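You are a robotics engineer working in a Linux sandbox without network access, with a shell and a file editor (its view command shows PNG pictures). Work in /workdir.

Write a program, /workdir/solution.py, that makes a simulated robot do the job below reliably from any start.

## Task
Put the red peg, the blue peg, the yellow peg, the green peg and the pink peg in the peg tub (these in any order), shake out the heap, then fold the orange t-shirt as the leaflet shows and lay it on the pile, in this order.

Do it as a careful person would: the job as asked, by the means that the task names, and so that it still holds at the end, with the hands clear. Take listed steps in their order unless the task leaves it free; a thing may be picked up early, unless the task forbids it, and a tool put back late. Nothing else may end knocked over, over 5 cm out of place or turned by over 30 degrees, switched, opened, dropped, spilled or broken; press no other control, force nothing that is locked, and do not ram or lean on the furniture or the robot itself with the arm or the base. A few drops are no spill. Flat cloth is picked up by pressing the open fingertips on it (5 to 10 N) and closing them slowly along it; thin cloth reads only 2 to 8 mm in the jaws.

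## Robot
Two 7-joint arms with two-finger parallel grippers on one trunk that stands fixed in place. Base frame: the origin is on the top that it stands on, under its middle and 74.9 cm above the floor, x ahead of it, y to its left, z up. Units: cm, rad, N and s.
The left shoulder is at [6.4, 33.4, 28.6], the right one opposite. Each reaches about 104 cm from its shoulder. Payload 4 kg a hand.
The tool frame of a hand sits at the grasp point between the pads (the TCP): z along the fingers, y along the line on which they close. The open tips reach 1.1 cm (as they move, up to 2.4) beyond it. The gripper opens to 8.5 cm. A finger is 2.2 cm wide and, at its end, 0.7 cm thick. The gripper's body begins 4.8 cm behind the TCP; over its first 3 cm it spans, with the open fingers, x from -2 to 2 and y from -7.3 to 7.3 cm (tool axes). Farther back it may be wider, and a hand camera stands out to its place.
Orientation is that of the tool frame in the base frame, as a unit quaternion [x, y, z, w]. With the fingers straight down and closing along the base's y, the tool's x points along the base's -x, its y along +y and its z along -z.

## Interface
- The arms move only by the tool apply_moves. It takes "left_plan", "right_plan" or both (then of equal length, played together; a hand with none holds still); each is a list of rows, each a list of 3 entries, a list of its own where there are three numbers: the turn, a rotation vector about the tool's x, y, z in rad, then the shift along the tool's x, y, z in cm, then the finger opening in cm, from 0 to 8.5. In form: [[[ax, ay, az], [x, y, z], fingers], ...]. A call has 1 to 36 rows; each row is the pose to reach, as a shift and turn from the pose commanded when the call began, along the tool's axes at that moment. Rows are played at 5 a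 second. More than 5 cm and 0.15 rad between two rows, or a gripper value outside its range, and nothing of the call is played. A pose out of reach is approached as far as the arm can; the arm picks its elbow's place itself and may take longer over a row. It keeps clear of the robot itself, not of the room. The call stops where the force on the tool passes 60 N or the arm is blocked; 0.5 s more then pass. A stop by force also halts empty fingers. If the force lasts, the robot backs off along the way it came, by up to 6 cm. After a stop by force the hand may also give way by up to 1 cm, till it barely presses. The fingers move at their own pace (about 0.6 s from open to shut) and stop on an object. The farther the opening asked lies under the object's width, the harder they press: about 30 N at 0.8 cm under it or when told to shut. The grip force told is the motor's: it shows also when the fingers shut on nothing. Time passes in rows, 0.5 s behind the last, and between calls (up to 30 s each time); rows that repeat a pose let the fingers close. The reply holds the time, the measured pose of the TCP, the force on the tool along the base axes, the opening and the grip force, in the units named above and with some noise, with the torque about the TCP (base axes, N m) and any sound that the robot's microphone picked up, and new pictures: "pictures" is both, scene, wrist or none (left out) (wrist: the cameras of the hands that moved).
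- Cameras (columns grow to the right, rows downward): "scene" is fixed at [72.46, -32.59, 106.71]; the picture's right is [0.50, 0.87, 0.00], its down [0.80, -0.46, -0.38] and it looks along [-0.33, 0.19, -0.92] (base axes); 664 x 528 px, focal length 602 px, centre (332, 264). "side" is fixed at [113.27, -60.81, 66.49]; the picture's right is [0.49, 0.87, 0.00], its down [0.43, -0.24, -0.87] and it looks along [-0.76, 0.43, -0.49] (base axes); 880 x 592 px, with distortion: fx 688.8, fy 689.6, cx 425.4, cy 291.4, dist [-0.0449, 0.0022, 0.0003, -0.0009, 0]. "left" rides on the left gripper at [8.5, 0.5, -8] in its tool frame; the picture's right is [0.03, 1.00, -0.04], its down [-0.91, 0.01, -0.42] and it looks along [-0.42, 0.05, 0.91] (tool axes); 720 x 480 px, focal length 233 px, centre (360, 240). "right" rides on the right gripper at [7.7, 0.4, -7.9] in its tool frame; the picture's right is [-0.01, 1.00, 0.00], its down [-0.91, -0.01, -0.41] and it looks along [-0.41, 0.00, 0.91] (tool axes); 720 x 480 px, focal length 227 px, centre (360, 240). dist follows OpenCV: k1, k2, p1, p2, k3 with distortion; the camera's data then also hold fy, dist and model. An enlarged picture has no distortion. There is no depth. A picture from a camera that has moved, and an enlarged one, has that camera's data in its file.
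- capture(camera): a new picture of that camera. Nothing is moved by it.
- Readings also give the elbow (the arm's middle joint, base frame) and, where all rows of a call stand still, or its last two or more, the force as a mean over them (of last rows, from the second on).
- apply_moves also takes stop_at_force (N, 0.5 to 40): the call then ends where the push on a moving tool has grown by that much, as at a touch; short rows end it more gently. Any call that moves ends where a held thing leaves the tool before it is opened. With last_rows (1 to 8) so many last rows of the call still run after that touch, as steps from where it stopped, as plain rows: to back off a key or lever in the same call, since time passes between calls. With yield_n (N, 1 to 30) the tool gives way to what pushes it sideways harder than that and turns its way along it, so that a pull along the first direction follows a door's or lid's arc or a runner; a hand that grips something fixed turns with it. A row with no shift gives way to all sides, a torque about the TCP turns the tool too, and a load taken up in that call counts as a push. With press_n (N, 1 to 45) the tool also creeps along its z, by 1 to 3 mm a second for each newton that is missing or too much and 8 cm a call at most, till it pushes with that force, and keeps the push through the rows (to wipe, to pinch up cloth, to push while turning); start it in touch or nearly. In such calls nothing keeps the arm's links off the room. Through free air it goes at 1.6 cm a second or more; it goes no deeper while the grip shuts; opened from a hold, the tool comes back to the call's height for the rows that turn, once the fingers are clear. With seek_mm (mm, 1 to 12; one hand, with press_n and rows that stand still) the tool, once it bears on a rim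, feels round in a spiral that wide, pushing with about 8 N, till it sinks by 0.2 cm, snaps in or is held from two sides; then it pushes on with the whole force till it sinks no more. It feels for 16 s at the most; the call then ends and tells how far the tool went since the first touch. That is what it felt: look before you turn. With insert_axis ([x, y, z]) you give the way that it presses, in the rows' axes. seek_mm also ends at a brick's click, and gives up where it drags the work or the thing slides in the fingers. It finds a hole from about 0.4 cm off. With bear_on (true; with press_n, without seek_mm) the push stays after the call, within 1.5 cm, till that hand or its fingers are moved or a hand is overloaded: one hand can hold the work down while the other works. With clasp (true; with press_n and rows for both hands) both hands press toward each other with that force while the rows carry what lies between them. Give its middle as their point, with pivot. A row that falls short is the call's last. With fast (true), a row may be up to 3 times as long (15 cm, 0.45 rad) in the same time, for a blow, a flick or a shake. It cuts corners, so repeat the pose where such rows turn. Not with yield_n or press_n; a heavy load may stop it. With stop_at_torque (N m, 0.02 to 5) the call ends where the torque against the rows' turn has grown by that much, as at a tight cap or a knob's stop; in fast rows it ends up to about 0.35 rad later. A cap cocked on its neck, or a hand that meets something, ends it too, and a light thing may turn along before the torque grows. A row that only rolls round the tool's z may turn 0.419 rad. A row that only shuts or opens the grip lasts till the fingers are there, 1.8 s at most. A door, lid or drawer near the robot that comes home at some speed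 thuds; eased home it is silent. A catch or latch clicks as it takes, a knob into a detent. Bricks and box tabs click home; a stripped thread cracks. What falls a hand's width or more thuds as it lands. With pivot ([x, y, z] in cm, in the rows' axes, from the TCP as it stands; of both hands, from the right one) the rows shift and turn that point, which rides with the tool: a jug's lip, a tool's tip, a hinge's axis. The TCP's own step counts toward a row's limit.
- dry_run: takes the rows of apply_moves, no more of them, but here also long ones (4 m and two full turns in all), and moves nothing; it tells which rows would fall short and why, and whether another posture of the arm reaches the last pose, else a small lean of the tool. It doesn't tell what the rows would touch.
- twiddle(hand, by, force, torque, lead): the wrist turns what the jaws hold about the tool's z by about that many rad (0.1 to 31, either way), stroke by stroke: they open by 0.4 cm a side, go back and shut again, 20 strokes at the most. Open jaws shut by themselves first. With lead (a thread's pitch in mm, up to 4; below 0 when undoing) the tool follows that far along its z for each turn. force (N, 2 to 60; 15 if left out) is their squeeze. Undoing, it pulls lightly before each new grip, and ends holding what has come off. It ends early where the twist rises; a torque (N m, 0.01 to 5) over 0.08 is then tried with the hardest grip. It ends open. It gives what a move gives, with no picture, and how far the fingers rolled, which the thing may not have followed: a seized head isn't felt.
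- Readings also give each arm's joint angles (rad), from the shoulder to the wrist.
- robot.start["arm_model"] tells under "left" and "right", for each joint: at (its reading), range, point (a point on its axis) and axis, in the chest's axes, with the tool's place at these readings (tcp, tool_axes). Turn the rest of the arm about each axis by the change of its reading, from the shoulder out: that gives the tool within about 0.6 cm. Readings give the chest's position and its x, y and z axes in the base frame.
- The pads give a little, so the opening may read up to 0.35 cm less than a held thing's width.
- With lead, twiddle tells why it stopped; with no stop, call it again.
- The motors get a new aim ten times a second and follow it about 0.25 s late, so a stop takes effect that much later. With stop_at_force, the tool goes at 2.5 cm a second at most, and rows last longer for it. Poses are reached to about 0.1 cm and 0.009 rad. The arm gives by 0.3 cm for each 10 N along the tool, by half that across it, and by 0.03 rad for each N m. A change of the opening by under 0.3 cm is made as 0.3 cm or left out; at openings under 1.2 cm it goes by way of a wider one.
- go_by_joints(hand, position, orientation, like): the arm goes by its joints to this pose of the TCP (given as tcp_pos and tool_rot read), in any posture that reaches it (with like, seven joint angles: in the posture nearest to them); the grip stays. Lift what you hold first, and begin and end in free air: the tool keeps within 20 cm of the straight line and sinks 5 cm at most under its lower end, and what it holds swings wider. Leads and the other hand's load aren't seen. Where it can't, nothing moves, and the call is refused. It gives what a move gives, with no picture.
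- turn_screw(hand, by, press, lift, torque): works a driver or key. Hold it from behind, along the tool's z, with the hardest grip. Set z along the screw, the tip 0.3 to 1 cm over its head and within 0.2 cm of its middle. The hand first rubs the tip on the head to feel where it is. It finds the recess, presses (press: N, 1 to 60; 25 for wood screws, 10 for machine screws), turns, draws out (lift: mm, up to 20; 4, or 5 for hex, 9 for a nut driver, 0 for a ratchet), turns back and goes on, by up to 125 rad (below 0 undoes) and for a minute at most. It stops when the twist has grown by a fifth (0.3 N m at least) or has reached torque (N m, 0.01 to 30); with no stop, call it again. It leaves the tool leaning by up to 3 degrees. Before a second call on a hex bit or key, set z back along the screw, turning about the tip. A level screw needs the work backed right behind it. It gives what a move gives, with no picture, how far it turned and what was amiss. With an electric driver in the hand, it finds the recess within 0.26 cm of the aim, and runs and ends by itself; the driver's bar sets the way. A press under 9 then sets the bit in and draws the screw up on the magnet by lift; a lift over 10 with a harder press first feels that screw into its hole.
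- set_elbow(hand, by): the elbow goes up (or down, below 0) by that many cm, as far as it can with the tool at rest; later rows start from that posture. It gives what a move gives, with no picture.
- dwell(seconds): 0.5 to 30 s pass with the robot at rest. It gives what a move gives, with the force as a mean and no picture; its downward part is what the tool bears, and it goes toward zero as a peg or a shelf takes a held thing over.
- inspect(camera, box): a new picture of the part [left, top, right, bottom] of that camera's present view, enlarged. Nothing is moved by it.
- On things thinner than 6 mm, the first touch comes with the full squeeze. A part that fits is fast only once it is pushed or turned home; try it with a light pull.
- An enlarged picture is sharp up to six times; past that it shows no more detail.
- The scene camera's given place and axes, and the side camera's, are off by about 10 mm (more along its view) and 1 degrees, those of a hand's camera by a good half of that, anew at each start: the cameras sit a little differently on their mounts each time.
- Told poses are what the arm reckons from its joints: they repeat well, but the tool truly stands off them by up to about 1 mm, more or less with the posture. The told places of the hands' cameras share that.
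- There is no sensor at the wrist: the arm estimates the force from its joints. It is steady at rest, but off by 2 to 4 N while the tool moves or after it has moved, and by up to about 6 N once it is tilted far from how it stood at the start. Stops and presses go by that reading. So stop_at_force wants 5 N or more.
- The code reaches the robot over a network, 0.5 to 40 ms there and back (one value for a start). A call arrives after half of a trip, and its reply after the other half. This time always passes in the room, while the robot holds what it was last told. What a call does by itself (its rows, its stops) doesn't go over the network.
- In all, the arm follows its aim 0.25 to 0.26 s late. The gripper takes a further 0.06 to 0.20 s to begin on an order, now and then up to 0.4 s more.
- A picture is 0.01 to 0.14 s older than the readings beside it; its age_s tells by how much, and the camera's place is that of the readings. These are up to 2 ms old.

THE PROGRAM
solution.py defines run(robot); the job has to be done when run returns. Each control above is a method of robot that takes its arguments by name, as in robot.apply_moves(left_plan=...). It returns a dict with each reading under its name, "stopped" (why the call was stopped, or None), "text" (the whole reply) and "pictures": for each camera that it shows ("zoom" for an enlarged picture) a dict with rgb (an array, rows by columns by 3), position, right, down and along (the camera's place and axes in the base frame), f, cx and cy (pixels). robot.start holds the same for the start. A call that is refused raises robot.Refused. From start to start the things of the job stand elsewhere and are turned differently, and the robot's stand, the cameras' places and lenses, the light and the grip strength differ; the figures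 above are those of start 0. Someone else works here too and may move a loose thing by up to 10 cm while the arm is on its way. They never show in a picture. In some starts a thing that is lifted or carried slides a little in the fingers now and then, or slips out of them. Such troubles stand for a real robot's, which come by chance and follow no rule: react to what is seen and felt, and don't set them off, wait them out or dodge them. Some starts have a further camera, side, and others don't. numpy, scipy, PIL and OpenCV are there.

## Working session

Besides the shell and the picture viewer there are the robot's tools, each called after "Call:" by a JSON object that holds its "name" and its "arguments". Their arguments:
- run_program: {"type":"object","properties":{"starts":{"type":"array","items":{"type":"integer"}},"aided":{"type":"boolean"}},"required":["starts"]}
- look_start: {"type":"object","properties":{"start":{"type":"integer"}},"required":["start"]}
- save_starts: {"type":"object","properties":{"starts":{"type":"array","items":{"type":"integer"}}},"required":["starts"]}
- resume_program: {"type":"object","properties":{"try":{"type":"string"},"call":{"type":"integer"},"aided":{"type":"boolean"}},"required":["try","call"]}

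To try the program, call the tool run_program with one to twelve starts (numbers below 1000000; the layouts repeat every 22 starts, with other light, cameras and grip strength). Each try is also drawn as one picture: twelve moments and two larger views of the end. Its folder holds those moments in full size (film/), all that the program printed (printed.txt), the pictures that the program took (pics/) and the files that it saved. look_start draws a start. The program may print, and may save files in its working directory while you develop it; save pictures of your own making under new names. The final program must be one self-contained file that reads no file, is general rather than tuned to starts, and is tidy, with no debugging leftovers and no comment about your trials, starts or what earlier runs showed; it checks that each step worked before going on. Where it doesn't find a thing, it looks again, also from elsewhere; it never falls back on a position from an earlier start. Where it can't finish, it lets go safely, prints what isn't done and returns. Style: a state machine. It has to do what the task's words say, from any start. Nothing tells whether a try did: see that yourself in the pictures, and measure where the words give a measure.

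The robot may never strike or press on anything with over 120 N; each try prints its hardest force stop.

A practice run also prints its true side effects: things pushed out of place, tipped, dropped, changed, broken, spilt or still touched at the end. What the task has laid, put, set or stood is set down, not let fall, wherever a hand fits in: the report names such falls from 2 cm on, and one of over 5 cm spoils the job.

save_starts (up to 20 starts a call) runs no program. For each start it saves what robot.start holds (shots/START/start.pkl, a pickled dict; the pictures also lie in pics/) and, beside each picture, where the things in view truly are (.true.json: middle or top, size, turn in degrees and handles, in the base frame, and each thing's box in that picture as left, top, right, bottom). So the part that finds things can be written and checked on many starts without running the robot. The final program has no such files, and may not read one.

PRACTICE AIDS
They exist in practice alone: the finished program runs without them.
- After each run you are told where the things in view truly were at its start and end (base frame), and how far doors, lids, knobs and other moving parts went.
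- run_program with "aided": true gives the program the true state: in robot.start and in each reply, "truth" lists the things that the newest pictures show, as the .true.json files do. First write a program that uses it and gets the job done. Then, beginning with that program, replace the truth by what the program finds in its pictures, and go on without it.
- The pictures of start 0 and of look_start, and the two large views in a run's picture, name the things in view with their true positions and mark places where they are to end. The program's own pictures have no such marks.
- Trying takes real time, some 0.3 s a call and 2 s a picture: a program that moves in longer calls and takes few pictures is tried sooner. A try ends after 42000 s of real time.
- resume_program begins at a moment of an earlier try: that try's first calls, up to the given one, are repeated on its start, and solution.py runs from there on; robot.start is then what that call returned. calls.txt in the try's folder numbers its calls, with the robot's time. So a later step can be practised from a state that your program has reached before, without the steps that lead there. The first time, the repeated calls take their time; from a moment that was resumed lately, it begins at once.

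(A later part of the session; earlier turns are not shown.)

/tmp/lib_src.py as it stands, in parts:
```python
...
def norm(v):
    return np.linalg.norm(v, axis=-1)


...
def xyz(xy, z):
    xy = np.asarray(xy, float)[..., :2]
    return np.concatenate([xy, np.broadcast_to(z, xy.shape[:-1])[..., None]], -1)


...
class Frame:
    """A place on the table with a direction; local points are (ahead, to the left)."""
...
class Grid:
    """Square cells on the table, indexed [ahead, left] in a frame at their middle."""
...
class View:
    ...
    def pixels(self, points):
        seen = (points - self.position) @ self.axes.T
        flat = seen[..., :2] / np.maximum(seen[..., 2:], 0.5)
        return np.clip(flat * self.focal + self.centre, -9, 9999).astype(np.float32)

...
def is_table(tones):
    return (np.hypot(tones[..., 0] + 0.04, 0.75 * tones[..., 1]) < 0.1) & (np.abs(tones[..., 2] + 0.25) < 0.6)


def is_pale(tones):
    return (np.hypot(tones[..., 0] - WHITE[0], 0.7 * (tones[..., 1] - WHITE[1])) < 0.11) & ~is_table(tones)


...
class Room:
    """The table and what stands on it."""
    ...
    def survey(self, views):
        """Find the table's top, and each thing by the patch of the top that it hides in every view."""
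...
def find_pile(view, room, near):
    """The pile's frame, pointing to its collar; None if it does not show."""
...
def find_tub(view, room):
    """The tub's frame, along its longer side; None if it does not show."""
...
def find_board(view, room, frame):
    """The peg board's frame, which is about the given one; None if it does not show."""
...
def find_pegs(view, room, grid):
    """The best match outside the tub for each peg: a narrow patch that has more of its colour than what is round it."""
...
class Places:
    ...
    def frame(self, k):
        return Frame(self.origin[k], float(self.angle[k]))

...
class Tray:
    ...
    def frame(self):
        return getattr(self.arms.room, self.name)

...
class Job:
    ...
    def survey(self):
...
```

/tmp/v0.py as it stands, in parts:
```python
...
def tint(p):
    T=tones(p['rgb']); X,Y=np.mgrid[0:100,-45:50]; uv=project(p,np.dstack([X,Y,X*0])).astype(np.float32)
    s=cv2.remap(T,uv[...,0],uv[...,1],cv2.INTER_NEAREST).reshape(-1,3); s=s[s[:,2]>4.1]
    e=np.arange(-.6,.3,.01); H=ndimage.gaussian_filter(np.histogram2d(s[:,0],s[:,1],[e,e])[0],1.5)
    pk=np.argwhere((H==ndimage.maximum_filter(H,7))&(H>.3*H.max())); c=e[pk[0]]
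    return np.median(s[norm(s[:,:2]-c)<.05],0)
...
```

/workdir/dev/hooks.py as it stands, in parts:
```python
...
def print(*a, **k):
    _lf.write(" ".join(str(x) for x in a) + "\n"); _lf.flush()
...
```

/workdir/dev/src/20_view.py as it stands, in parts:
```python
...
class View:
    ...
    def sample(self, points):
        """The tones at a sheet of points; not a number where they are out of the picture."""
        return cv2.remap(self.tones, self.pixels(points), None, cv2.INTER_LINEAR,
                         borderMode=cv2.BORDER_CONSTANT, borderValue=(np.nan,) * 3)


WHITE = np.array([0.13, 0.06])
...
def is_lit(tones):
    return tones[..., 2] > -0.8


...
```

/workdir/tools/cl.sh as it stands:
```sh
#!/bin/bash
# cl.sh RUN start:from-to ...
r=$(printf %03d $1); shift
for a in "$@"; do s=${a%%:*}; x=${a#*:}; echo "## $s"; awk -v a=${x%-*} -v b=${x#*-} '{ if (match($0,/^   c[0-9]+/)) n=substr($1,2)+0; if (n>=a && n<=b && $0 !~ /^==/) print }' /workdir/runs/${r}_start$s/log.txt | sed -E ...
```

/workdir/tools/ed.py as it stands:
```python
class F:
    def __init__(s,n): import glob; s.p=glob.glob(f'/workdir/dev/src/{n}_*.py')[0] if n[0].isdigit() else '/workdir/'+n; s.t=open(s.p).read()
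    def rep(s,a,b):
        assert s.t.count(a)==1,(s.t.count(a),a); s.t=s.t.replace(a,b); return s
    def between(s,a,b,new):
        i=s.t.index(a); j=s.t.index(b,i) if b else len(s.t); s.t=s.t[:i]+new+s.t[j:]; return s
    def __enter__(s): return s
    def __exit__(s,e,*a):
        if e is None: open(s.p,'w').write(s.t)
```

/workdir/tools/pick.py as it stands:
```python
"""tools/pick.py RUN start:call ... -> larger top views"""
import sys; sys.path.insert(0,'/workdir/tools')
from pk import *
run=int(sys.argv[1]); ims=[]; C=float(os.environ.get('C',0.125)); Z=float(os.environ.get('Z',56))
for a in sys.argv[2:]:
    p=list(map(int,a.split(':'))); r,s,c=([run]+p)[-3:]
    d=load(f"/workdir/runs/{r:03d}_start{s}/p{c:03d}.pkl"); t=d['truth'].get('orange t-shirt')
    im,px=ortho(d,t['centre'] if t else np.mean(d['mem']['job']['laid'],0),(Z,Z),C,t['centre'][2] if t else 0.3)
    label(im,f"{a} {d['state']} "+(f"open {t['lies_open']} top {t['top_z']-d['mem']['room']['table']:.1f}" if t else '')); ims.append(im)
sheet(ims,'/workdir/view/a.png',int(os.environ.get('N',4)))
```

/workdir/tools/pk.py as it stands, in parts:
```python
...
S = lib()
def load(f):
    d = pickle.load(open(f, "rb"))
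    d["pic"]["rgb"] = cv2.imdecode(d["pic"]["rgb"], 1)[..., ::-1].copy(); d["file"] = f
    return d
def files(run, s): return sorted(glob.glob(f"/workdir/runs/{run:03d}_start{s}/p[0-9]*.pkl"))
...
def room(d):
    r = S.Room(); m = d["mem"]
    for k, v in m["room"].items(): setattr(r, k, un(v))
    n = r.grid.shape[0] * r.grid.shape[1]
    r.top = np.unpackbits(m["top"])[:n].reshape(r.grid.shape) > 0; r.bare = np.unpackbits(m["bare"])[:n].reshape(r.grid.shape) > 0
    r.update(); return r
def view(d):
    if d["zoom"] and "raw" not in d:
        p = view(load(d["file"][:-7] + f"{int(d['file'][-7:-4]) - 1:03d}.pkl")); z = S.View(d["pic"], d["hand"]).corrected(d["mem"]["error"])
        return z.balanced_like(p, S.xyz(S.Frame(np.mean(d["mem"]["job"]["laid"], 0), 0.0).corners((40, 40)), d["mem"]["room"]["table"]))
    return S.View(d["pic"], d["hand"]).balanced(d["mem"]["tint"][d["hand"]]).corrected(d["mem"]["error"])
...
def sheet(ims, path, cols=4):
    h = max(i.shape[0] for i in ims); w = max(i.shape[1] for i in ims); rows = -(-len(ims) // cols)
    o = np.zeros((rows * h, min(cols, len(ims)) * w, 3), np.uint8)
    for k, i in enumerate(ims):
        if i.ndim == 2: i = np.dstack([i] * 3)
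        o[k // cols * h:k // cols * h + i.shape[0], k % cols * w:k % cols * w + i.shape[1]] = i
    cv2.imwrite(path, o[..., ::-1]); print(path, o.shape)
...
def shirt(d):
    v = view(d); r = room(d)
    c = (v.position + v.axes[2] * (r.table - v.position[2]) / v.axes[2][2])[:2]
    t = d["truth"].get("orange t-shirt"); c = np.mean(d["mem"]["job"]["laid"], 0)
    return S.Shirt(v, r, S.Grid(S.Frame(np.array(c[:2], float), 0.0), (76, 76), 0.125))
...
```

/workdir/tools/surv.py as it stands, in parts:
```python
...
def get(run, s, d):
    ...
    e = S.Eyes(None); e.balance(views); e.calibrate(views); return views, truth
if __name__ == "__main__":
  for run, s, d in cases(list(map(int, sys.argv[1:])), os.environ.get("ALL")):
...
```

```bash
cd /workdir && sed -n '/^class View/,$p' dev/src/20_view.py; cat > /tmp/a.py <<'E'
import sys; sys.path.insert(0,'tools')
from surv import *
views, truth = get(46,133,'runs/046_start133')
print({k:(v.get('centre'),v.get('yaw')) for k,v in load(files(46,133)[-1])['truth'].items() if 'leaf' in k or 'board' in k})
r=S.Room(); r.survey(views)
ims=[cv2.resize(v.rgb,(480,320)) for v in views]
g=r.grid
def share(test,h):
    t=[v.sample(S.xyz(g.xy,r.table+h)) for v in views]
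    return sum(test(x)*S.is_lit(x) for x in t)/np.maximum(sum(S.is_lit(x) for x in t),1)
for m in (share(S.is_table,0), r.top*0.5+r.bare*0.5, share(S.is_pale,3.5)):
    ims.append(cv2.resize((m[::-1,::-1]*255).astype(np.uint8),(320,320),interpolation=0))
sheet(ims,'view/a.png',3)
E
python3 /tmp/a.py
```

```text
class View:
    """One picture. Its tones are log(red/green), log(blue/green) and log(green), less the table's."""

    def __init__(self, picture, hand):
        self.hand = hand
        self.rgb = np.ascontiguousarray(picture["rgb"], np.uint8)
        self.position = np.asarray(picture["position"], float)
        self.axes = np.array([picture["right"], picture["down"], picture["along"]], float)
        self.told = self.position, self.axes
        self.focal = float(picture["f"])
        self.centre = np.array([picture["cx"], picture["cy"]]) - 0.5
        red, green, blue = cv2.split(cv2.log(cv2.GaussianBlur(self.rgb.astype(np.float32), (0, 0), 0.7) + 4))
        self.tones = cv2.merge([red - green, blue - green, green])
        self.tint = np.zeros(3, np.float32)
        self.burnt_out = (red > math.log(255)) & (np.minimum(green, blue) > math.log(240))

    def balanced(self, guess):
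        """Take the table's tones, which are about the given ones, as the zero of the tones."""
        tones = self.tones[::5, ::5].reshape(-1, 3) + self.tint
        tones = tones[(norm(tones[:, :2] - guess[:2]) < 0.04) & (tones[:, 2] > 4.1)]
        tint = np.float32(np.median(tones, 0) if len(tones) > 300 else guess)
        self.tones, self.tint = self.tones + (self.tint - tint), tint
        self.tones[self.burnt_out, :2] = WHITE
        return self

    def balanced_like(self, other, corners):
        """Balance a picture that has a colour cast of its own by another view of the same four-sided patch."""
        patch = np.linspace(np.linspace(*corners[:2], 30), np.linspace(*corners[:1:-1], 30), 30)
        return self.balanced(np.nanmedian(self.sample(patch) - other.sample(patch), (0, 1)))

    def corrected(self, errors):
        """Apply this camera's shift (cm) and turn (degrees) from where it is told to be."""
        error, (position, axes) = errors[HANDS.index(self.hand)], self.told
        self.position = position + error[:3] @ axes
        self.axes = Rotation.from_rotvec(np.radians(error[3:])).as_matrix() @ axes
        return self

    def marks(self):
        """Rays, in the camera's axes, to spots that can be told apart, and their descriptions."""
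        sift = cv2.SIFT_create(1200, contrastThreshold=0.015)
        spots, looks = sift.detectAndCompute(cv2.cvtColor(self.rgb, cv2.COLOR_RGB2GRAY), None)
        return unit(xyz((np.reshape([spot.pt for spot in spots], (-1, 2)) - 0.25 - self.centre) / self.focal, 1.0)), looks

    def pixels(self, points):
        seen = (points - self.position) @ self.axes.T
        flat = seen[..., :2] / np.maximum(seen[..., 2:], 0.5)
        return np.clip(flat * self.focal + self.centre, -9, 9999).astype(np.float32)

    def sample(self, points):
        """The tones at a sheet of points; not a number where they are out of the picture."""
        return cv2.remap(self.tones, self.pixels(points), None, cv2.INTER_LINEAR,
                         borderMode=cv2.BORDER_CONSTANT, borderValue=(np.nan,) * 3)


WHITE = np.array([0.13, 0.06])


def is_table(tones):
    return (np.hypot(tones[..., 0] + 0.04, 0.75 * tones[..., 1]) < 0.1) & (np.abs(tones[..., 2] + 0.25) < 0.6)


def is_pale(tones):
    return (np.hypot(tones[..., 0] - WHITE[0], 0.7 * (tones[..., 1] - WHITE[1])) < 0.11) & ~is_table(tones)


def is_lit(tones):
    return tones[..., 2] > -0.8


def hue_and_strength(tones):
    colour = tones[..., :2] - WHITE
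    return np.degrees(angle_of(colour)), norm(colour)


def redness(tones):
    """How much redder than the table an orange colour is; zero for other colours."""
    hue, _ = hue_and_strength(tones)
    return np.where((hue > -62) & (hue < 15) & (tones[..., 2] > -2.2), tones[..., 0], 0.0)


def orange_cells(grid, red):
    """The cells that are about as red as the reddest broad patch."""
    ranked, least = np.sort(red[grid.opened(red > 0.35, 1.2)]), round(80 / grid.cell ** 2)
    return red > (0.62 * ranked[-least] if len(ranked) >= least else np.inf)


[[0.0, 0.0], [0.0, 0.0]] {'peg board': ([27.3, -11.7, 0.4], 89.0), 'pile board': ([26.5, 51.0, 0.4], 100.0), 'folding leaflet': ([-18.9, 10.5, 13.2], 101.0)}
view/a.png (960, 1440, 3)
```

View /workdir/view/a.png

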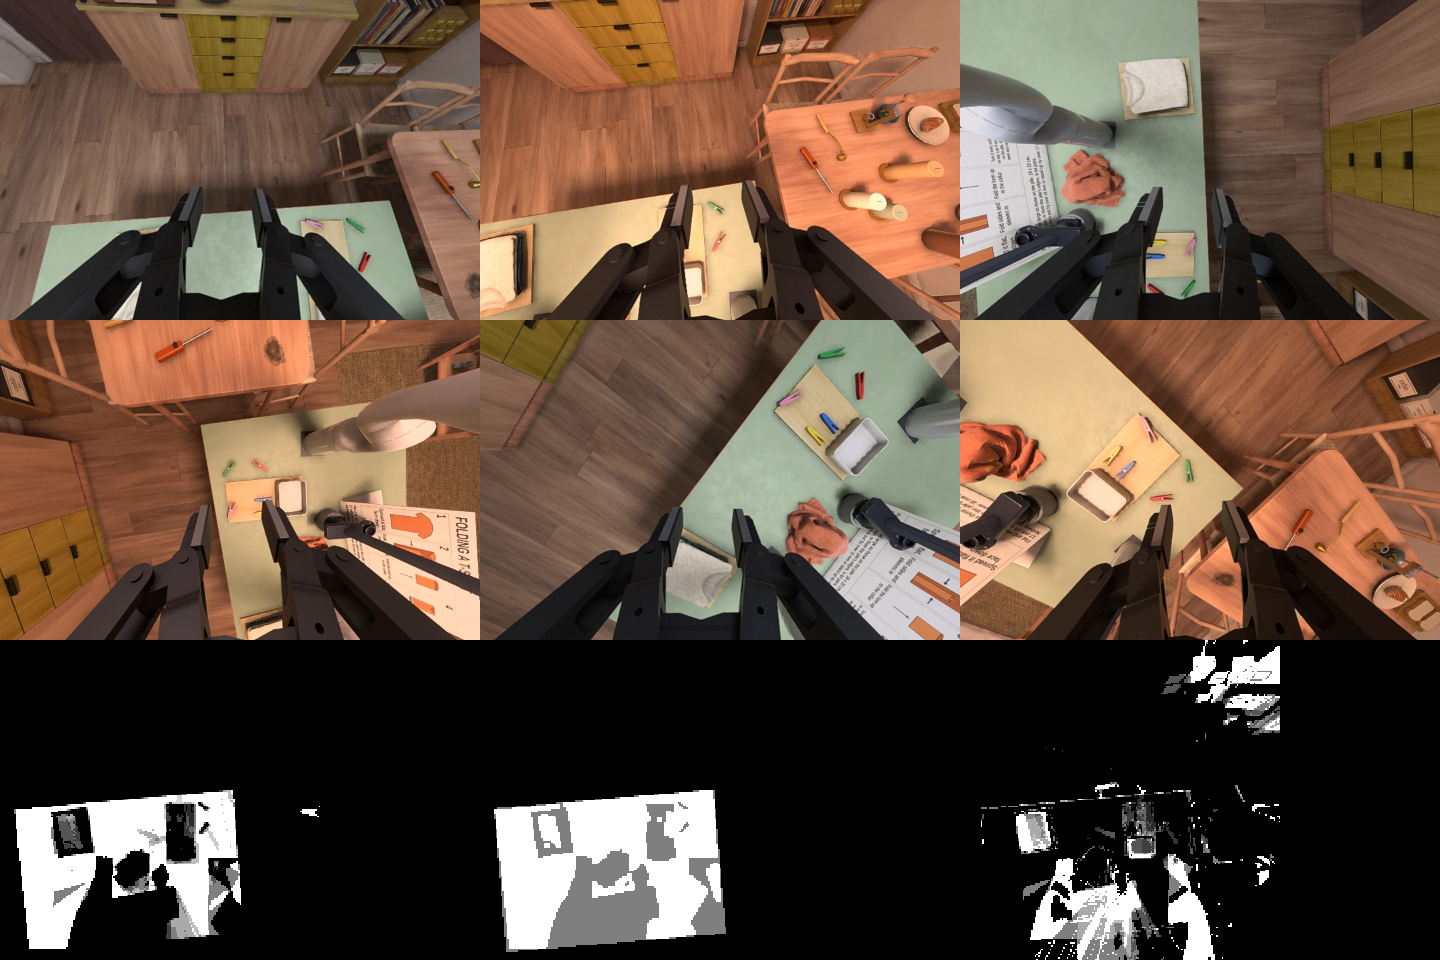

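```bash
cd /workdir && cat > /tmp/a.py <<'E'
import sys; sys.path.insert(0,'tools')
from surv import *
views, truth = get(46,133,'runs/046_start133'); print()
for v in views:
    o=[]
    for name,p in (('pile',(26.5,51,5)),('table',(26,28,0)),('table2',(26,68,0)),('wood',(35,-14,0.9))):
        pts=np.array(p)+np.stack([*np.mgrid[-2:3,-2:3],np.zeros((5,5))],-1)
        t=v.sample(pts); rgb=cv2.remap(v.rgb,v.pixels(pts),None,1)
        o.append(f"{name} {np.median(rgb,(0,1)).astype(int).tolist()} {np.median(t,(0,1)).astype(float).round(2).tolist()} T{S.is_table(t).mean():.1f} P{S.is_pale(t).mean():.1f}")
    print(v.hand, v.tint.round(2), ' | '.join(o))
E
python3 /tmp/a.py
```

```text
[[0.0, 0.0], [0.0, 0.0]] 
left [-0.09 -0.13  5.18] pile [29, 28, 27] [0.12, 0.14, -1.71] T0.0 P1.0 | table [161, 176, 156] [0.01, 0.02, 0.01] T1.0 P0.0 | table2 [36, 36, 36] [0.09, 0.13, -1.5] T0.0 P1.0 | wood [201, 185, 149] [0.16, -0.07, 0.06] T0.0 P0.8
right [ 0.17 -0.31  5.28] pile [254, 230, 182] [nan, nan, nan] T0.6 P0.0 | table [214, 181, 130] [-0.0, -0.01, -0.07] T1.0 P0.0 | table2 [0, 0, 0] [nan, nan, nan] T0.0 P0.0 | wood [78, 58, 43] [0.11, -0.01, -1.18] T0.3 P0.5
left [-0.09 -0.13  5.16] pile [218, 210, 199] [0.13, 0.09, 0.2] T0.0 P1.0 | table [117, 129, 112] [-0.01, -0.01, -0.27] T1.0 P0.0 | table2 [151, 166, 144] [0.0, -0.0, -0.03] T1.0 P0.0 | wood [196, 177, 137] [0.2, -0.11, 0.03] T0.0 P0.0
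right [ 0.17 -0.31  5.14] pile [0, 0, 0] [nan, nan, nan] T0.0 P0.0 | table [154, 130, 91] [-0.0, -0.03, -0.24] T1.0 P0.0 | table2 [0, 0, 0] [nan, nan, nan] T0.0 P0.0 | wood [255, 191, 129] [0.12, -0.07, 0.13] T0.0 P1.0
left [-0.1  -0.13  5.15] pile [163, 153, 142] [0.15, 0.05, -0.09] T0.0 P1.0 | table [66, 66, 70] [0.09, 0.2, -0.97] T0.1 P0.8 | table2 [63, 63, 56] [0.06, 0.01, -0.95] T0.4 P0.5 | wood [202, 181, 141] [0.2, -0.11, 0.08] T0.0 P0.0
right [ 0.16 -0.31  5.26] pile [0, 0, 0] [nan, nan, nan] T0.0 P0.0 | table [222, 189, 136] [-0.0, -0.01, 0.0] T1.0 P0.0 | table2 [0, 0, 0] [nan, nan, nan] T0.0 P0.0 | wood [254, 206, 140] [0.05, -0.06, 0.09] T0.7 P0.0
```

```bash
cd /workdir && ls tools; cat tools/pilecheck.py | head -30; ls tools | grep -i 'peg\|tub' | while read f; do echo "--- $f"; head -30 tools/$f | cut -c1-220; done | head -90
```

```text
bed.py
boardcheck.py
cam.py
carry.py
chain.py
cl.sh
colours.py
dbg.py
dry.py
ed.py
expo.py
fake.py
fan.py
gain.py
gaps.py
last.py
layreg.py
lays.py
lb.py
leaf.py
lg.py
mkrooms.py
montage.py
moved.py
mr.py
names.py
outl.py
ov.py
pegcheck.py
percheck.py
pick.py
pilecheck.py
piles.py
pinches.py
pk.py
raw.py
rep.sh
seat.py
seq.py
skew.py
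skew2.py
slides.py
slip.py
st.sh
state.py
strips.py
styles.py
surv.py
survp.py
tmp.py
tones.py
tr.py
truth.py
import sys,math; sys.path.insert(0,'/workdir/tools')
from pk import *
E=[]
for f in sorted(sum((glob.glob(f'/workdir/runs/{int(r):03d}_start*/p[0-9]*.pkl') for r in sys.argv[1:]),[])):
    d=pickle.load(open(f,'rb'))
    if d['state'] not in('study_pile','see_pile') or 'folded cream t-shirt' not in d['truth'] or d['zoom']: continue
    d=load(f); c=d['truth']['folded cream t-shirt']; o=d['truth']['orange t-shirt']
    if o['centre'][2]>4: continue
    T=S.Frame(np.array(c['centre'][:2]),math.radians(c['yaw']+90)); r_=room(d); p=S.find_pile(view(d),r_,r_.pile)
    if not p: print(f[14:],'none',T.origin,room(d).pile.origin.round()); continue
    e=[*T.local(p.origin),math.degrees(S.wrap(p.angle-T.angle,math.pi))]; E.append(e)
    if np.abs(e[:2]).max()>1.2 or abs(e[2])>4: print(f[14:],np.round(e,1),d['state'],round(math.degrees(p.angle)))
print(len(E),np.median(E,0).round(2),np.std(E,0).round(2))
--- pegcheck.py
import sys,time; sys.path.insert(0,'/workdir/tools')
from pk import *
run=int(sys.argv[1]); show=[]
for s in map(int,sys.argv[2:]):
    out=[]
    for f in files(run,s):
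        d=load(f)
        if d['state'] not in('choose_peg','take_peg','stow_peg'): continue
        r=room(d); v=view(d); T=d['truth']; tub=T['peg tub']['centre']
        left={k[:-4]:t for k,t in T.items() if k.endswith(' peg') and S.norm(np.subtract(t['centre'],tub)[:2])>6.5}
        o=''
        if d['state']!='take_peg':
            tb=S.find_tub(v,r)
            if tb is None: o+=' notub'
            elif S.norm(tb.origin-tub[:2])>0.45: o+=f" tub{np.round(tb.origin-tub[:2],1)}"
        if d['state']=='choose_peg':
            r.tub=tb or r.tub; r.board=S.find_board(v,r,r.board) or r.board; pegs=S.find_pegs(v,r,S.Grid(r.board,(76,66),0.2)); e=r.board.origin-T["peg board"]["centre"][:2] if "peg board" in T else np.zeros(2); o+=f" bo
            o+=''.join(' miss:'+c for c in left if c not in pegs)
        elif d['state']=='take_peg':
            if not left: continue
            tip=v.position+v.axes[2]*19; c=min(left,key=lambda c:S.norm(tip[:2]-left[c]['centre'][:2]))
            pegs=S.find_pegs(v,r,S.Grid(S.Frame(np.array(left[c]['centre'][:2]),0.),(30,30),0.1))
            if c not in pegs: o+=' miss:'+c
            pegs={k:p for k,p in pegs.items() if k==c}
        else: pegs={}
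        for c,p in pegs.items():
            if c not in left or S.norm(p.frame.origin-left[c]['centre'][:2])>3: o+=f' false:{c}{np.round(p.frame.origin)}'
            elif d['state']=='take_peg':
                e=S.Frame(np.array(left[c]['centre'][:2]),np.radians(left[c]['yaw'])).local(p.frame.origin)
                if abs(e).max()>0.45: o+=f' {c}{np.round(e,1)}L{p.length:.1f}'
```

```bash
cd /workdir && cat > tools/regress.py <<'E'
"""perception regression: regress.py OUT RUNS... ; regress.py cmp A B"""
import sys,math; sys.path.insert(0,'/workdir/tools')
import pickle
if sys.argv[1]=='cmp':
    A,B=(pickle.load(open(f'/tmp/reg_{x}.pkl','rb')) for x in sys.argv[2:4])
    import collections
    for n,X in (('A',A),('B',B)): print(n,len(X),dict(collections.Counter(e.split(':')[0] for v in X.values() for e in v[0])))
    for k in A:
        if k in B and (A[k][0]!=B[k][0] or abs(A[k][1]-B[k][1])>4): print(k,A[k],B[k])
    sys.exit()
from pk import *
cv2.setNumThreads(1)
def one(f):
    d=load(f); T=d['truth']; st=d['state']; o=[]; val=0
    if not T or d['mem'] is None or st=='survey': return None
    r=room(d)
    if st in('choose_peg','take_peg','stow_peg'):
        v=view(d); tub=T['peg tub']['centre']
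        left={k[:-4]:t for k,t in T.items() if k.endswith(' peg') and S.norm(np.subtract(t['centre'],tub)[:2])>6.5}
        if st!='take_peg':
            tb=S.find_tub(v,r)
            if tb is None: o.append('notub')
            elif S.norm(tb.origin-tub[:2])>0.9: o.append('tuboff')
        if st=='choose_peg':
            r.tub=tb or r.tub; b=S.find_board(v,r,r.board); r.board=b or r.board
            if not b: o.append('noboard')
            elif 'peg board' in T and S.norm(b.origin-T['peg board']['centre'][:2])>1.5: o.append('boardoff')
            pegs={p.colour:p for p in S.find_pegs(v,r,S.Grid(r.board,(76,66),0.2))}
            o+=['miss:'+c for c in left if c not in pegs]
        elif st=='take_peg' and left:
            tip=v.position+v.axes[2]*19; c=min(left,key=lambda c:S.norm(tip[:2]-left[c]['centre'][:2]))
            pegs={p.colour:p for p in S.find_pegs(v,r,S.Grid(S.Frame(np.array(left[c]['centre'][:2]),0.),(30,30),0.1)) if p.colour==c}
            if c not in pegs: o.append('closemiss:'+c)
        else: pegs={}
        o+=['false:'+c for c,p in pegs.items() if c not in left or S.norm(p.frame.origin-left[c]['centre'][:2])>3]
    elif st in('study_pile','see_pile') and 'folded cream t-shirt' in T and not d['zoom'] and T['orange t-shirt']['centre'][2]<4:
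        c=T['folded cream t-shirt']; p=S.find_pile(view(d),r,r.pile)
        if not p: o.append('nopile')
        elif S.norm(p.origin-c['centre'][:2])>1.3: o.append('pileoff')
    elif d['zoom'] and int(f[-7:-4])%3==0:
        s=shirt(d); val=round(s.area) if s.found else 0; o+=['up']*bool(s.found and s.face_up)
    else: return None
    return f[14:],(o,val)
if __name__=='__main__':
    import multiprocessing as mp
    fs=sorted(sum((glob.glob(f'/workdir/runs/{int(r):03d}_start*/p[0-9]*.pkl') for r in sys.argv[2:]),[]))
    with mp.Pool(2) as p: R=dict(x for x in p.map(one,fs,8) if x)
    pickle.dump(R,open(f'/tmp/reg_{sys.argv[1]}.pkl','wb')); print(len(R))
E
for r in 036 037 038 039 040 041 042 043 046; do echo -n "$r:$(ls runs/${r}_start*/p*.pkl 2>/dev/null | wc -l) "; done; time python3 tools/regress.py a 39 41 43 46
```

```text
036:767 037:858 038:6 039:8 040:0 041:4 042:6 043:720 046:735 630
real	1m9.507s
user	2m10.931s
sys	0m4.363s
```

```bash
cd /workdir && python3 tools/regress.py a 35 36 37 43 46; python3 tools/surv.py > /tmp/surv_a.txt; cat > /tmp/e.py <<'E'
import sys; sys.path.insert(0,'tools')
from ed import F
with F('20') as f:
    f.between('''        self.tones = cv2.merge([red - green''','''    def balanced_like''','''        self.tones = self.raw = cv2.merge([red - green, blue - green, green])
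        self.tint = np.zeros(3, np.float32)
        self.red_clipped = red > math.log(254)
        self.burnt_out = self.red_clipped & (np.minimum(green, blue) > math.log(240))

    def balanced(self, guess):
        """Take the table's tones, which are about the given ones, as the zero of the tones.

        Where the red is clipped, the blue tells whether wood, the table or something white shows.
        """
        tones = self.raw[::5, ::5].reshape(-1, 3)
        tones = tones[(norm(tones[:, :2] - guess[:2]) < 0.04) & (tones[:, 2] > 4.1)]
        self.tint = np.float32(np.median(tones, 0) if len(tones) > 300 else guess)
        self.tones = self.raw - self.tint
        red, blue, _ = self.tones[self.red_clipped].T
        self.tones[self.red_clipped, 0] = np.maximum(red, np.interp(blue, (-0.08, -0.03, 0.025, 0.055), (0.2, 0, 0, WHITE[0])))
        self.tones[self.burnt_out, :2] = WHITE
        return self

''')
    f.rep('''    def sample(self, points):
        """The tones at a sheet of points; not a number where they are out of the picture."""
        return cv2.remap(self.tones, self''','''    def sample(self, points, raw=False):
        """The tones at a sheet of points; not a number where they are out of the picture."""
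        return cv2.remap(self.raw if raw else self.tones, self''')
with F('22') as f:
    f.rep("view.sample(space).reshape(-1, 3) + view.tint for view in own","view.sample(space, raw=True).reshape(-1, 3) for view in own")
E
python3 /tmp/e.py; sed -n '/^class View/,/def corrected/p' dev/src/20_view.py | tail -32; python3 tools/regress.py b 35 36 37 43 46; python3 tools/regress.py cmp a b | cut -c1-150
```

```text
1587
        self.rgb = np.ascontiguousarray(picture["rgb"], np.uint8)
        self.position = np.asarray(picture["position"], float)
        self.axes = np.array([picture["right"], picture["down"], picture["along"]], float)
        self.told = self.position, self.axes
        self.focal = float(picture["f"])
        self.centre = np.array([picture["cx"], picture["cy"]]) - 0.5
        red, green, blue = cv2.split(cv2.log(cv2.GaussianBlur(self.rgb.astype(np.float32), (0, 0), 0.7) + 4))
        self.tones = self.raw = cv2.merge([red - green, blue - green, green])
        self.tint = np.zeros(3, np.float32)
        self.red_clipped = red > math.log(254)
        self.burnt_out = self.red_clipped & (np.minimum(green, blue) > math.log(240))

    def balanced(self, guess):
        """Take the table's tones, which are about the given ones, as the zero of the tones.

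        Where the red is clipped, the blue tells whether wood, the table or something white shows.
        """
        tones = self.raw[::5, ::5].reshape(-1, 3)
        tones = tones[(norm(tones[:, :2] - guess[:2]) < 0.04) & (tones[:, 2] > 4.1)]
        self.tint = np.float32(np.median(tones, 0) if len(tones) > 300 else guess)
        self.tones = self.raw - self.tint
        red, blue, _ = self.tones[self.red_clipped].T
        self.tones[self.red_clipped, 0] = np.maximum(red, np.interp(blue, (-0.08, -0.03, 0.025, 0.055), (0.2, 0, 0, WHITE[0])))
        self.tones[self.burnt_out, :2] = WHITE
        return self

    def balanced_like(self, other, corners):
        """Balance a picture that has a colour cast of its own by another view of the same four-sided patch."""
        patch = np.linspace(np.linspace(*corners[:2], 30), np.linspace(*corners[:1:-1], 30), 30)
        return self.balanced(np.nanmedian(self.sample(patch) - other.sample(patch), (0, 1)))

    def corrected(self, errors):
1587
A 1587 {'notub': 18, 'miss': 19, 'false': 53, 'tuboff': 7, 'boardoff': 6, 'up': 85, 'nopile': 1, 'closemiss': 5, 'noboard': 3}
B 1587 {'notub': 18, 'tuboff': 7, 'miss': 18, 'boardoff': 6, 'false': 51, 'up': 85, 'closemiss': 5, 'noboard': 3}
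035_start61/p022.pkl (['notub', 'miss:pink', 'false:yellow'], 0) (['notub'], 0)
035_start66/p211.pkl (['nopile'], 0) ([], 0)
037_start101/p105.pkl (['false:yellow'], 0) ([], 0)
037_start105/p071.pkl ([], 0) (['notub'], 0)
046_start133/p089.pkl (['notub'], 0) ([], 0)
046_start133/p133.pkl (['notub', 'false:red', 'false:yellow', 'false:green', 'false:pink', 'false:blue'], 0) (['notub', 'false:yellow', 'false:red', '
```

```bash
cd /workdir && python3 tools/surv.py > /tmp/surv_b.txt; diff <(cut -d']' -f4- /tmp/surv_a.txt) <(cut -d']' -f4- /tmp/surv_b.txt) | cut -c1-100; wc -l /tmp/surv_b.txt; cut -d']' -f4- /tmp/surv_b.txt | awk '$3!="True" || $5>3 || $8>4 || $11>4' | cut -c1-100
```

```text
12c12
<  133 46 True leaflet 23.8 -39 pile 65.8   4 board  0.5  -2 tub  9.5  -2
---
>  133 46 True leaflet  0.6  -1 pile  1.4  -2 board  0.5  -2 tub  9.5  -2
104 /tmp/surv_b.txt
 88 37 True leaflet  0.6   1 pile None board  0.7   0 tub 10.7   0
 132 46 True leaflet  0.6   0 pile None board  0.4   0 tub  9.7   0
1 23 True leaflet None pile  1.4  -2 board None tub None
 67 35 True leaflet  5.1  -0 pile  1.6  -2 board  0.5  -2 tub  9.5  -2
 111 37 True leaflet  5.1   1 pile  1.8  -2 board  0.5  -2 tub  9.5  -2
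 138 46 True leaflet  0.5   1 pile None board  0.4   0 tub 10.4   0
 140 46 True leaflet  0.5   1 pile None board  0.7   0 tub 10.7   0
 99 37 True leaflet  0.8   0 pile None board  0.1  -1 tub 10.1  -1
 143 46 True leaflet  0.8  -1 pile None board  0.1  -1 tub 10.1  -1
 101 37 True leaflet  0.8   0 pile None board  0.8  -1 tub  9.7  -1
14 23 True leaflet None pile  1.3  -3 board None tub None
 36 32 True leaflet None pile  1.1  -3 board  0.4   1 tub  9.6   1
 58 34 True leaflet None pile  1.2  -3 board  0.4   1 tub  9.6   1
 80 35 True leaflet None pile  1.2  -3 board  0.4   1 tub  9.6   1
 102 37 True leaflet None pile  1.3  -3 board  0.4   1 tub  9.6   1
 124 43 True leaflet None pile  1.2  -3 board  0.4   1 tub  9.6   1
16 23 True leaflet  0.4   1 pile None board None tub None
 82 36 True leaflet  2.3  -1 pile None board  0.6  -1 tub 10.6  -1
 17 27 True leaflet None pile  1.5  -3 board  1.2   0 tub  8.9   0
 39 32 True leaflet None pile  1.5  -3 board  0.1   0 tub  9.9   0
 61 36 True leaflet None pile  1.5   1 board  1.1   0 tub  8.9   0
 105 37 True leaflet None pile  1.5  -3 board  1.2   0 tub  8.9   0
 127 43 True leaflet None pile  1.5  -3 board  1.1   0 tub  8.9   0
19 23 True leaflet None pile  0.7   1 board None tub None
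 129 43 True leaflet None pile  0.7   2 board  0.8   1 tub  9.3   1
20 23 True leaflet None pile  0.2  -2 board None tub None
```

```bash
cd /workdir && tools/cl.sh 46 136:68-84 138:62-72 138:88-98 | cut -c1-190
```

```text
## 136
c68 capture
c69 m11 L[10.5,-18.4,8.7] h-67 l[-12,-13] o3.96 F[1,0,1] sw7
c70 set_elb L[10.4,-18.4,8.7] h-67 l[-12,-13] o3.96 F[1,0,-1]
c71 capture
c72 m3 L[10.5,-18.4,2.8] h-87 l[-15,-15] o3.96 F[0,0,1]
c73 m2 L[10.7,-18.6,0.3] h-87 l[-15,-15] o3.96 F[0,0,0]
c74 m1 L[10.8,-18.6,0.2] h-87 l[-15,-15] o0.64 F[0,-0,1] !! stopped in row 1 (left hand): the held thing left the tool
take_peg: what was held left the fingers
c75 m1 L[10.7,-18.6,1] h-87 l[-15,-15] o2.84 F[0,-1,0] R[41.9,-43.9,36.4] h45 l[0,0] o2.68 F[2,0,-1]
c76 m2 L[16.8,-18,3.7] h-87 l[-15,-15] o2.84 F[0,-0,-0] R[40.2,-49.7,39.3] h45 l[0,0] o2.68 F[0,0,0]
c77 m18 L[41.9,44,36] h-30 l[-0,-0] o2.84 F[-0,0,-0] R[42,-43.9,36] h45 l[0,0] o3.0 F[1,-0,1]
c78 m15 L[28.5,-11.5,27.8] h-181 l[0,0] o4.04 F[0,-1,1]
c79 capture
c80 m7 L[27.6,-34.2,9.8] h-128 l[-9,-11] o4.04 F[0,1,1]
c81 capture
c82 m2 L[27.5,-34.2,3.6] h-129 l[-9,-11] o4.04 F[0,0,-0]
c83 m1 L[27.4,-34.2,1.2] h-129 l[-9,-11] o4.04 F[1,-0,1]
c84 m1 L[27.5,-34.3,1.4] h-128 l[-9,-11] o1.72 F[0,-1,0]
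## 138
c62 capture
c63 m7 L[29.1,-39.7,9.5] h-109 l[-9,-27] o4.04 F[-1,-3,0] sw9
c64 set_elb L[29.1,-39.7,9.5] h-109 l[-9,-27] o4.04 F[1,-4,2]
c65 capture
c66 m2 L[29.3,-39.4,3.5] h-106 l[-8,-27] o4.04 F[3,-3,-0]
c67 m1 L[29.3,-39.4,1] h-106 l[-8,-27] o4.04 F[1,-2,-0]
c68 m1 L[29.2,-39.4,1.1] h-106 l[-8,-27] o1.4 F[1,0,0]
c69 m2 L[29.3,-39.5,8.5] h-106 l[-7,-27] o1.2 F[-1,-2,-1]
plan worst 5.7 0.05s 
c70 m7 L[29.4,-39.5,8.6] h-106 l[-8,-27] o0.52 F[-1,-2,-0] !! stopped in row 1 (left hand): the held thing left the tool
stow_peg: what was held left the fingers
c71 m1 L[29.3,-39.5,8.8] h-106 l[-8,-27] o2.8 F[0,-0,0] R[42.1,-43.9,36.4] h45 l[0,-0] o2.96 F[0,1,-0]
c72 m2 L[35.1,-37.7,11.8] h-106 l[-8,-27] o2.8 F[1,-4,-0] R[40.4,-49.6,39.4] h45 l[-0,-0] o2.96 F[-0,1,0]
## 138
c88 m15 L[25.5,-13.5,26.7] h-90 l[4,-11] o4.0 F[-0,0,-2] R[42,-43.9,36] h60 l[0,0] o2.96 F[0,1,1]
c89 capture
c90 m15 L[41.7,44.1,35.8] h-30 l[-0,-0] o4.0 F[2,-2,-1] R[29.2,-40,9.4] h64 l[-0,-0] o4.08 F[0,-0,0]
c91 capture
c92 m2 R[29.3,-40,3.5] h69 l[-7,3] o4.08 F[1,0,2]
c93 m1 R[29.2,-39.9,1] h69 l[-8,3] o4.08 F[-0,0,1]
c94 m1 R[29.2,-39.9,1] h69 l[-7,3] o1.56 F[0,0,4]
c95 m2 R[29.2,-39.9,8.4] h69 l[0,0] o1.56 F[-0,1,-1]
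c96 m8 R[31.6,-25.5,10.5] h75 l[-0,-1] o0.52 F[1,-0,2] !! heard: thud / stopped in row 5 (right hand): the held thing left the tool
stow_peg: what was held left the fingers
c97 m1 L[41.6,44.1,36.2] h-30 l[0,-0] o2.8 F[1,-1,-3] R[31.6,-25.5,10.7] h75 l[-0,-0] o2.84 F[1,-0,0]
c98 m2 L[39.8,49.9,39.2] h-30 l[-0,-0] o2.8 F[2,-1,0] R[33.2,-31.3,13.8] h75 l[-0,-0] o2.84 F[-1,0,1]
```

```bash
cd /workdir && grep -h '^== \|^   M\|^[a-z_]*: ' runs/046_start140/log.txt | sed -n '/study_pile/,$p' | sed 's/^== \([a-z_]*\) t=\([0-9]*\).* c/\1@\2c/' | cut -c1-170 | awk '/^ /{print "\n"$0; next}{printf "%s ",$0}' | grep -v '^$' | cut -c1-200; cat tools/moved.py | head -20; python3 tools/moved.py 46 2>&1 | tail -20 | cut -c1-200
```

```text
study_pile@155c98 make_room@159c100 shake_out@159c100 trail@164c103 trail@188c115 relay@209c127 judge@233c138 
   M c141 judge hem=1.36 top=38.5 hem_off=29.4 collar_off=2.68 body=0.504 yoke=1 area=873 sun=0 fold=61.8 move=14.6 at [68.0, 20.0] 258 open 0.6
lay_by_shoulders@236c141 relay@236c141 judge@258c152 
   M c155 judge hem=20.3 top=45 hem_off=1.21 collar_off=1.72 body=1 yoke=1 area=1351 sun=0 fold=7.25 move=12.1 at [51.0, 10.0] 280 open 0.9
fold_sides@262c155 fold_hem@293c172 
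   M c175 fold_hem length=42.8 width=18 out=1.17 off=-0.0268 w3=17 w20=18.1 w35=18.7 at [51.0, 10.0] 282 open 0.5
check_packet@317c182 
   M c186 check_packet length=22.5 width=18.3 out=0.566 fill=0.945 at [58.0, -20.0] 288 open 0.27
fetch_pile@324c186 see_pile@324c186 see_pile@365c204 lay_on_pile@368c206 check_pile@401c218 
   M c221 check_pile collar=2.04 length=23.8 width=18.5 dv=0.429 du=0.235 turn=3.18 edges=1.36 out=0.905 pull=2.94 nu=2.63 nv=11.8 at [58.0, -20.0] 288 open 0.3
straighten@406c221 check_pile@434c240 
   M c243 check_pile collar=2.01 length=24.7 width=18.5 dv=1.42 du=0.0197 turn=1.38 edges=2.52 out=0.796 pull=2.33 nu=2.14 nv=13 at [58.0, -20.0] 288 open 0.3
straighten@437c243 check_pile@468c264 
   M c267 check_pile collar=2.39 length=23.7 width=18.4 dv=0.71 du=-0.41 turn=-1.08 edges=1.3 out=0.816 pull=1.75 nu=0.706 nv=11.8 at [58.0, -20.0] 288 open 0.29
straighten@470c267 check_pile@482c274 
   M c277 check_pile collar=2.5 length=24 width=18.3 dv=0.947 du=-0.73 turn=-3.13 edges=1.98 out=0.535 pull=0.593 nu=0.917 nv=11.7 at [58.0, -20.0] 288 open 0.29
take_back@484c277 check_packet@500c284 
   M c287 check_packet length=18.8 width=14.5 out=2.22 fill=0.91 at [57.0, -22.0] 312 open 0.17
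return_pile@504c287 see_pile@504c287 return_pile@541c306 see_pile@541c306 shake_out@547c309 trail@550c312 trail@574c324 relay@596c336 judge@620c347 
   M c350 judge hem=1.49e-50 top=35.7 hem_off=29.6 collar_off=3.25 body=0.229 yoke=1 area=693 sun=13.2 fold=280 move=15.2 at [92.0, 0.0] 183 open 0.48
lay_by_shoulders@623c350 relay@623c350 judge@652c362 
   M c365 judge hem=16.8 top=11.7 hem_off=4.05 collar_off=12.3 body=0.711 yoke=0.307 area=778 sun=0 fold=68.1 move=12.1 at [37.0, -19.0] 21 open 0.52
lay_by_hem@657c365 relay@657c365 lay_by_hem: the fingers have no room there recover@657c365 clear_hands@657c365 judge@663c368 
   M c371 judge hem=0.671 top=18.3 hem_off=9.53 collar_off=13.8 body=0.602 yoke=0.217 area=774 sun=0 fold=473 move=12.2 at [37.0, -18.0] 335 open 0.52
shake_out@665c371 trail@667c374 trail@693c386 relay@713c397 judge@735c408 
   M c411 judge hem=0.244 top=30.8 hem_off=30.2 collar_off=2.63 body=0.398 yoke=0.942 area=753 sun=40.9 fold=190 move=15.2 at [88.0, -8.0] 158 open 0.52
lay_by_shoulders@738c411 relay@738c411 judge@764c422 
   M c425 judge hem=20.8 top=12.8 hem_off=4.57 collar_off=6.53 body=0.987 yoke=0.725 area=1074 sun=0 fold=8.97 move=12.1 at [57.0, 9.0] 276 open 0.72
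lay_by_hem@768c425 relay@768c425 judge@793c436 
   M c439 judge hem=23.2 top=26 hem_off=1.71 collar_off=1.28 body=1 yoke=1 area=1277 sun=0 fold=8.4 move=12.1 at [51.0, 14.0] 284 open 0.85
lay_by_hem@795c439 relay@795c439 judge@819c449 
   M c454 judge hem=15.2 top=33.7 hem_off=2.44 collar_off=0.981 body=1 yoke=1 area=1250 sun=0 fold=23.3 move=12.1 at [53.0, 16.0] 282 open 0.83
lay_by_shoulders@823c454 relay@823c454 judge@847c465 
   M c468 judge hem=29.2 top=41.9 hem_off=0.172 collar_off=1.52 body=1 yoke=1 area=1338 sun=0 fold=7.91 move=12.1 at [53.0, 12.0] 276 open 0.89
fold_sides@851c468 fold_hem@884c485 
   M c488 fold_hem length=42.8 width=18.4 out=1.25 off=0.319 w3=16.2 w20=18.2 w35=19.9 at [53.0, 12.0] 276 open 0.51
tuck@888c488 fold_hem@900c495 
   M c498 fold_hem length=43.2 width=18.2 out=1.12 off=0.233 w3=16.4 w20=18.4 w35=18.4 at [53.0, 12.0] 276 open 0.5
check_packet@920c505 
   M c508 check_packet length=21.9 width=19.3 out=0.88 fill=0.935 at [57.0, -19.0] 278 open 0.27
fetch_pile@925c508 see_pile@925c508 see_pile@965c525 lay_on_pile@970c527 
"""moved.py RUN: when did the tub, leaflet, peg board or pile move"""
import sys,math; sys.path.insert(0,'/workdir/tools')
from pk import *
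run=int(sys.argv[1])
for dname in sorted(glob.glob(f'/workdir/runs/{run:03d}_start*'),key=lambda n:int(n.split('start')[1])):
    s=int(dname.split('start')[1]); last={}
    for f in files(run,s):
        d=pickle.load(open(f,'rb'))
        for n in ('peg tub','folding leaflet','peg board','folded cream t-shirt'):
            t=d['truth'].get(n)
            if not t: continue
            if n in last and (S.norm(np.subtract(t['centre'],last[n]['centre']))>0.7 or abs(S.wrap(t['yaw']-last[n]['yaw'],180))>4) and d['state'] not in ('see_pile','check_pile'):
                print(s,n,f"c{last[n]['call']}..{t['call']}",d['state'],np.subtract(t['centre'],last[n]['centre']).round(1),t['yaw']-last[n]['yaw'])
            last[n]=t
133 peg tub c159..176 see_board [  8.9 -24.1   0. ] -1.0
133 peg board c159..176 see_board [  8.9 -24.2   0. ] -1.0
133 peg tub c328..340 see_board [-8.6 24.5  0. ] -2.0
133 peg board c328..340 see_board [-8.6 24.1  0. ] -2.0
135 peg tub c132..148 judge [-1.2  0.   0. ] 0.0
138 peg tub c115..132 see_board [ 2.  41.2  0. ] -29.0
138 peg board c115..132 see_board [-3.1 42.3  0. ] -29.0
138 peg tub c288..306 see_board [ -1.9 -41.9   0. ] 29.0
138 peg board c288..306 see_board [  3.2 -42.7   0. ] 29.0
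140 folding leaflet c175..185 check_packet [-0.5  1.5  0. ] -4.0
```

```bash
cd /workdir && tools/cl.sh 46 140:175-186 | cut -c1-190; Z=0 N=4 python3 tools/pick.py 46 140:155 140:165 140:175 140:186 2>&1 | tail -1; ls runs/046_start140/p1[5-8]*.pkl | tr '\n' ' '
```

```text
## 140
c175 inspect 
M c175 fold_hem length=42.8 width=18 out=1.17 off=-0.0268 w3=17 w20=18.1 w35=18.7 at [51.0, 10.0] 282 open 0.5
c176 m19 L[44,9,5] h-166 l[24,6] o3.8 F[-0,0,0] sw8 R[57.7,10.6,5.2] h14 l[6,1] o3.72 F[0,2,1] sw8
c177 m4 L[44.1,8.9,0.4] h-166 l[19,5] o3.8 F[-0,1,1] sw43 R[57.7,10.5,0.4] h14 l[6,2] o3.72 F[-0,-0,3] sw8
c178 m1 L[44.2,7.9,0.4] h-166 l[19,5] o0.32 F[0,3,6] sw42 R[58.1,9.4,0.5] h14 l[6,2] o0.32 F[-0,1,7] sw8
c179 m18 L[53,-28.2,1.8] h-181 l[28,-8] o0.28 F[0,-0,0] sw21 R[65.7,-23.1,1.7] h13 l[6,2] o0.28 F[-1,3,1] sw8
c180 m1 L[53.1,-28.2,2.1] h-181 l[27,-9] o3.48 F[1,-1,-2] sw21 R[65.8,-23,1.7] h13 l[6,2] o3.48 F[-0,2,0] sw8
c181 m3 L[54.1,-32.6,1.9] h-181 l[28,-16] o3.48 F[1,1,-0] sw21 R[66.8,-27.4,1.7] h13 l[7,2] o3.48 F[-0,3,0] sw8
c182 m2 L[54.1,-32.4,8.9] h-181 l[28,-25] o3.48 F[1,1,-1] sw25 R[66.9,-27.5,8.8] h13 l[7,2] o3.48 F[-1,2,-0] sw8
c183 m16 L[42.1,44,35.8] h-45 l[-0,-0] o3.48 F[0,0,-1] sw33 R[50.7,-22.9,36.4] h16 l[0,-0] o4.08 F[2,1,-1]
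c184 set_elb L[42.2,44,35.9] h-45 l[-0,-0] o3.48 F[0,1,-2] sw8
c185 capture
c186 inspect 
M c186 check_packet length=22.5 width=18.3 out=0.566 fill=0.945 at [58.0, -20.0] 288 open 0.27

runs/046_start140/p154.pkl runs/046_start140/p155.pkl runs/046_start140/p164.pkl runs/046_start140/p165.pkl runs/046_start140/p174.pkl runs/046_start140/p175.pkl runs/046_start140/p185.pkl runs/046_start140/p186.pkl runs/046_start140/p188.pkl 
```

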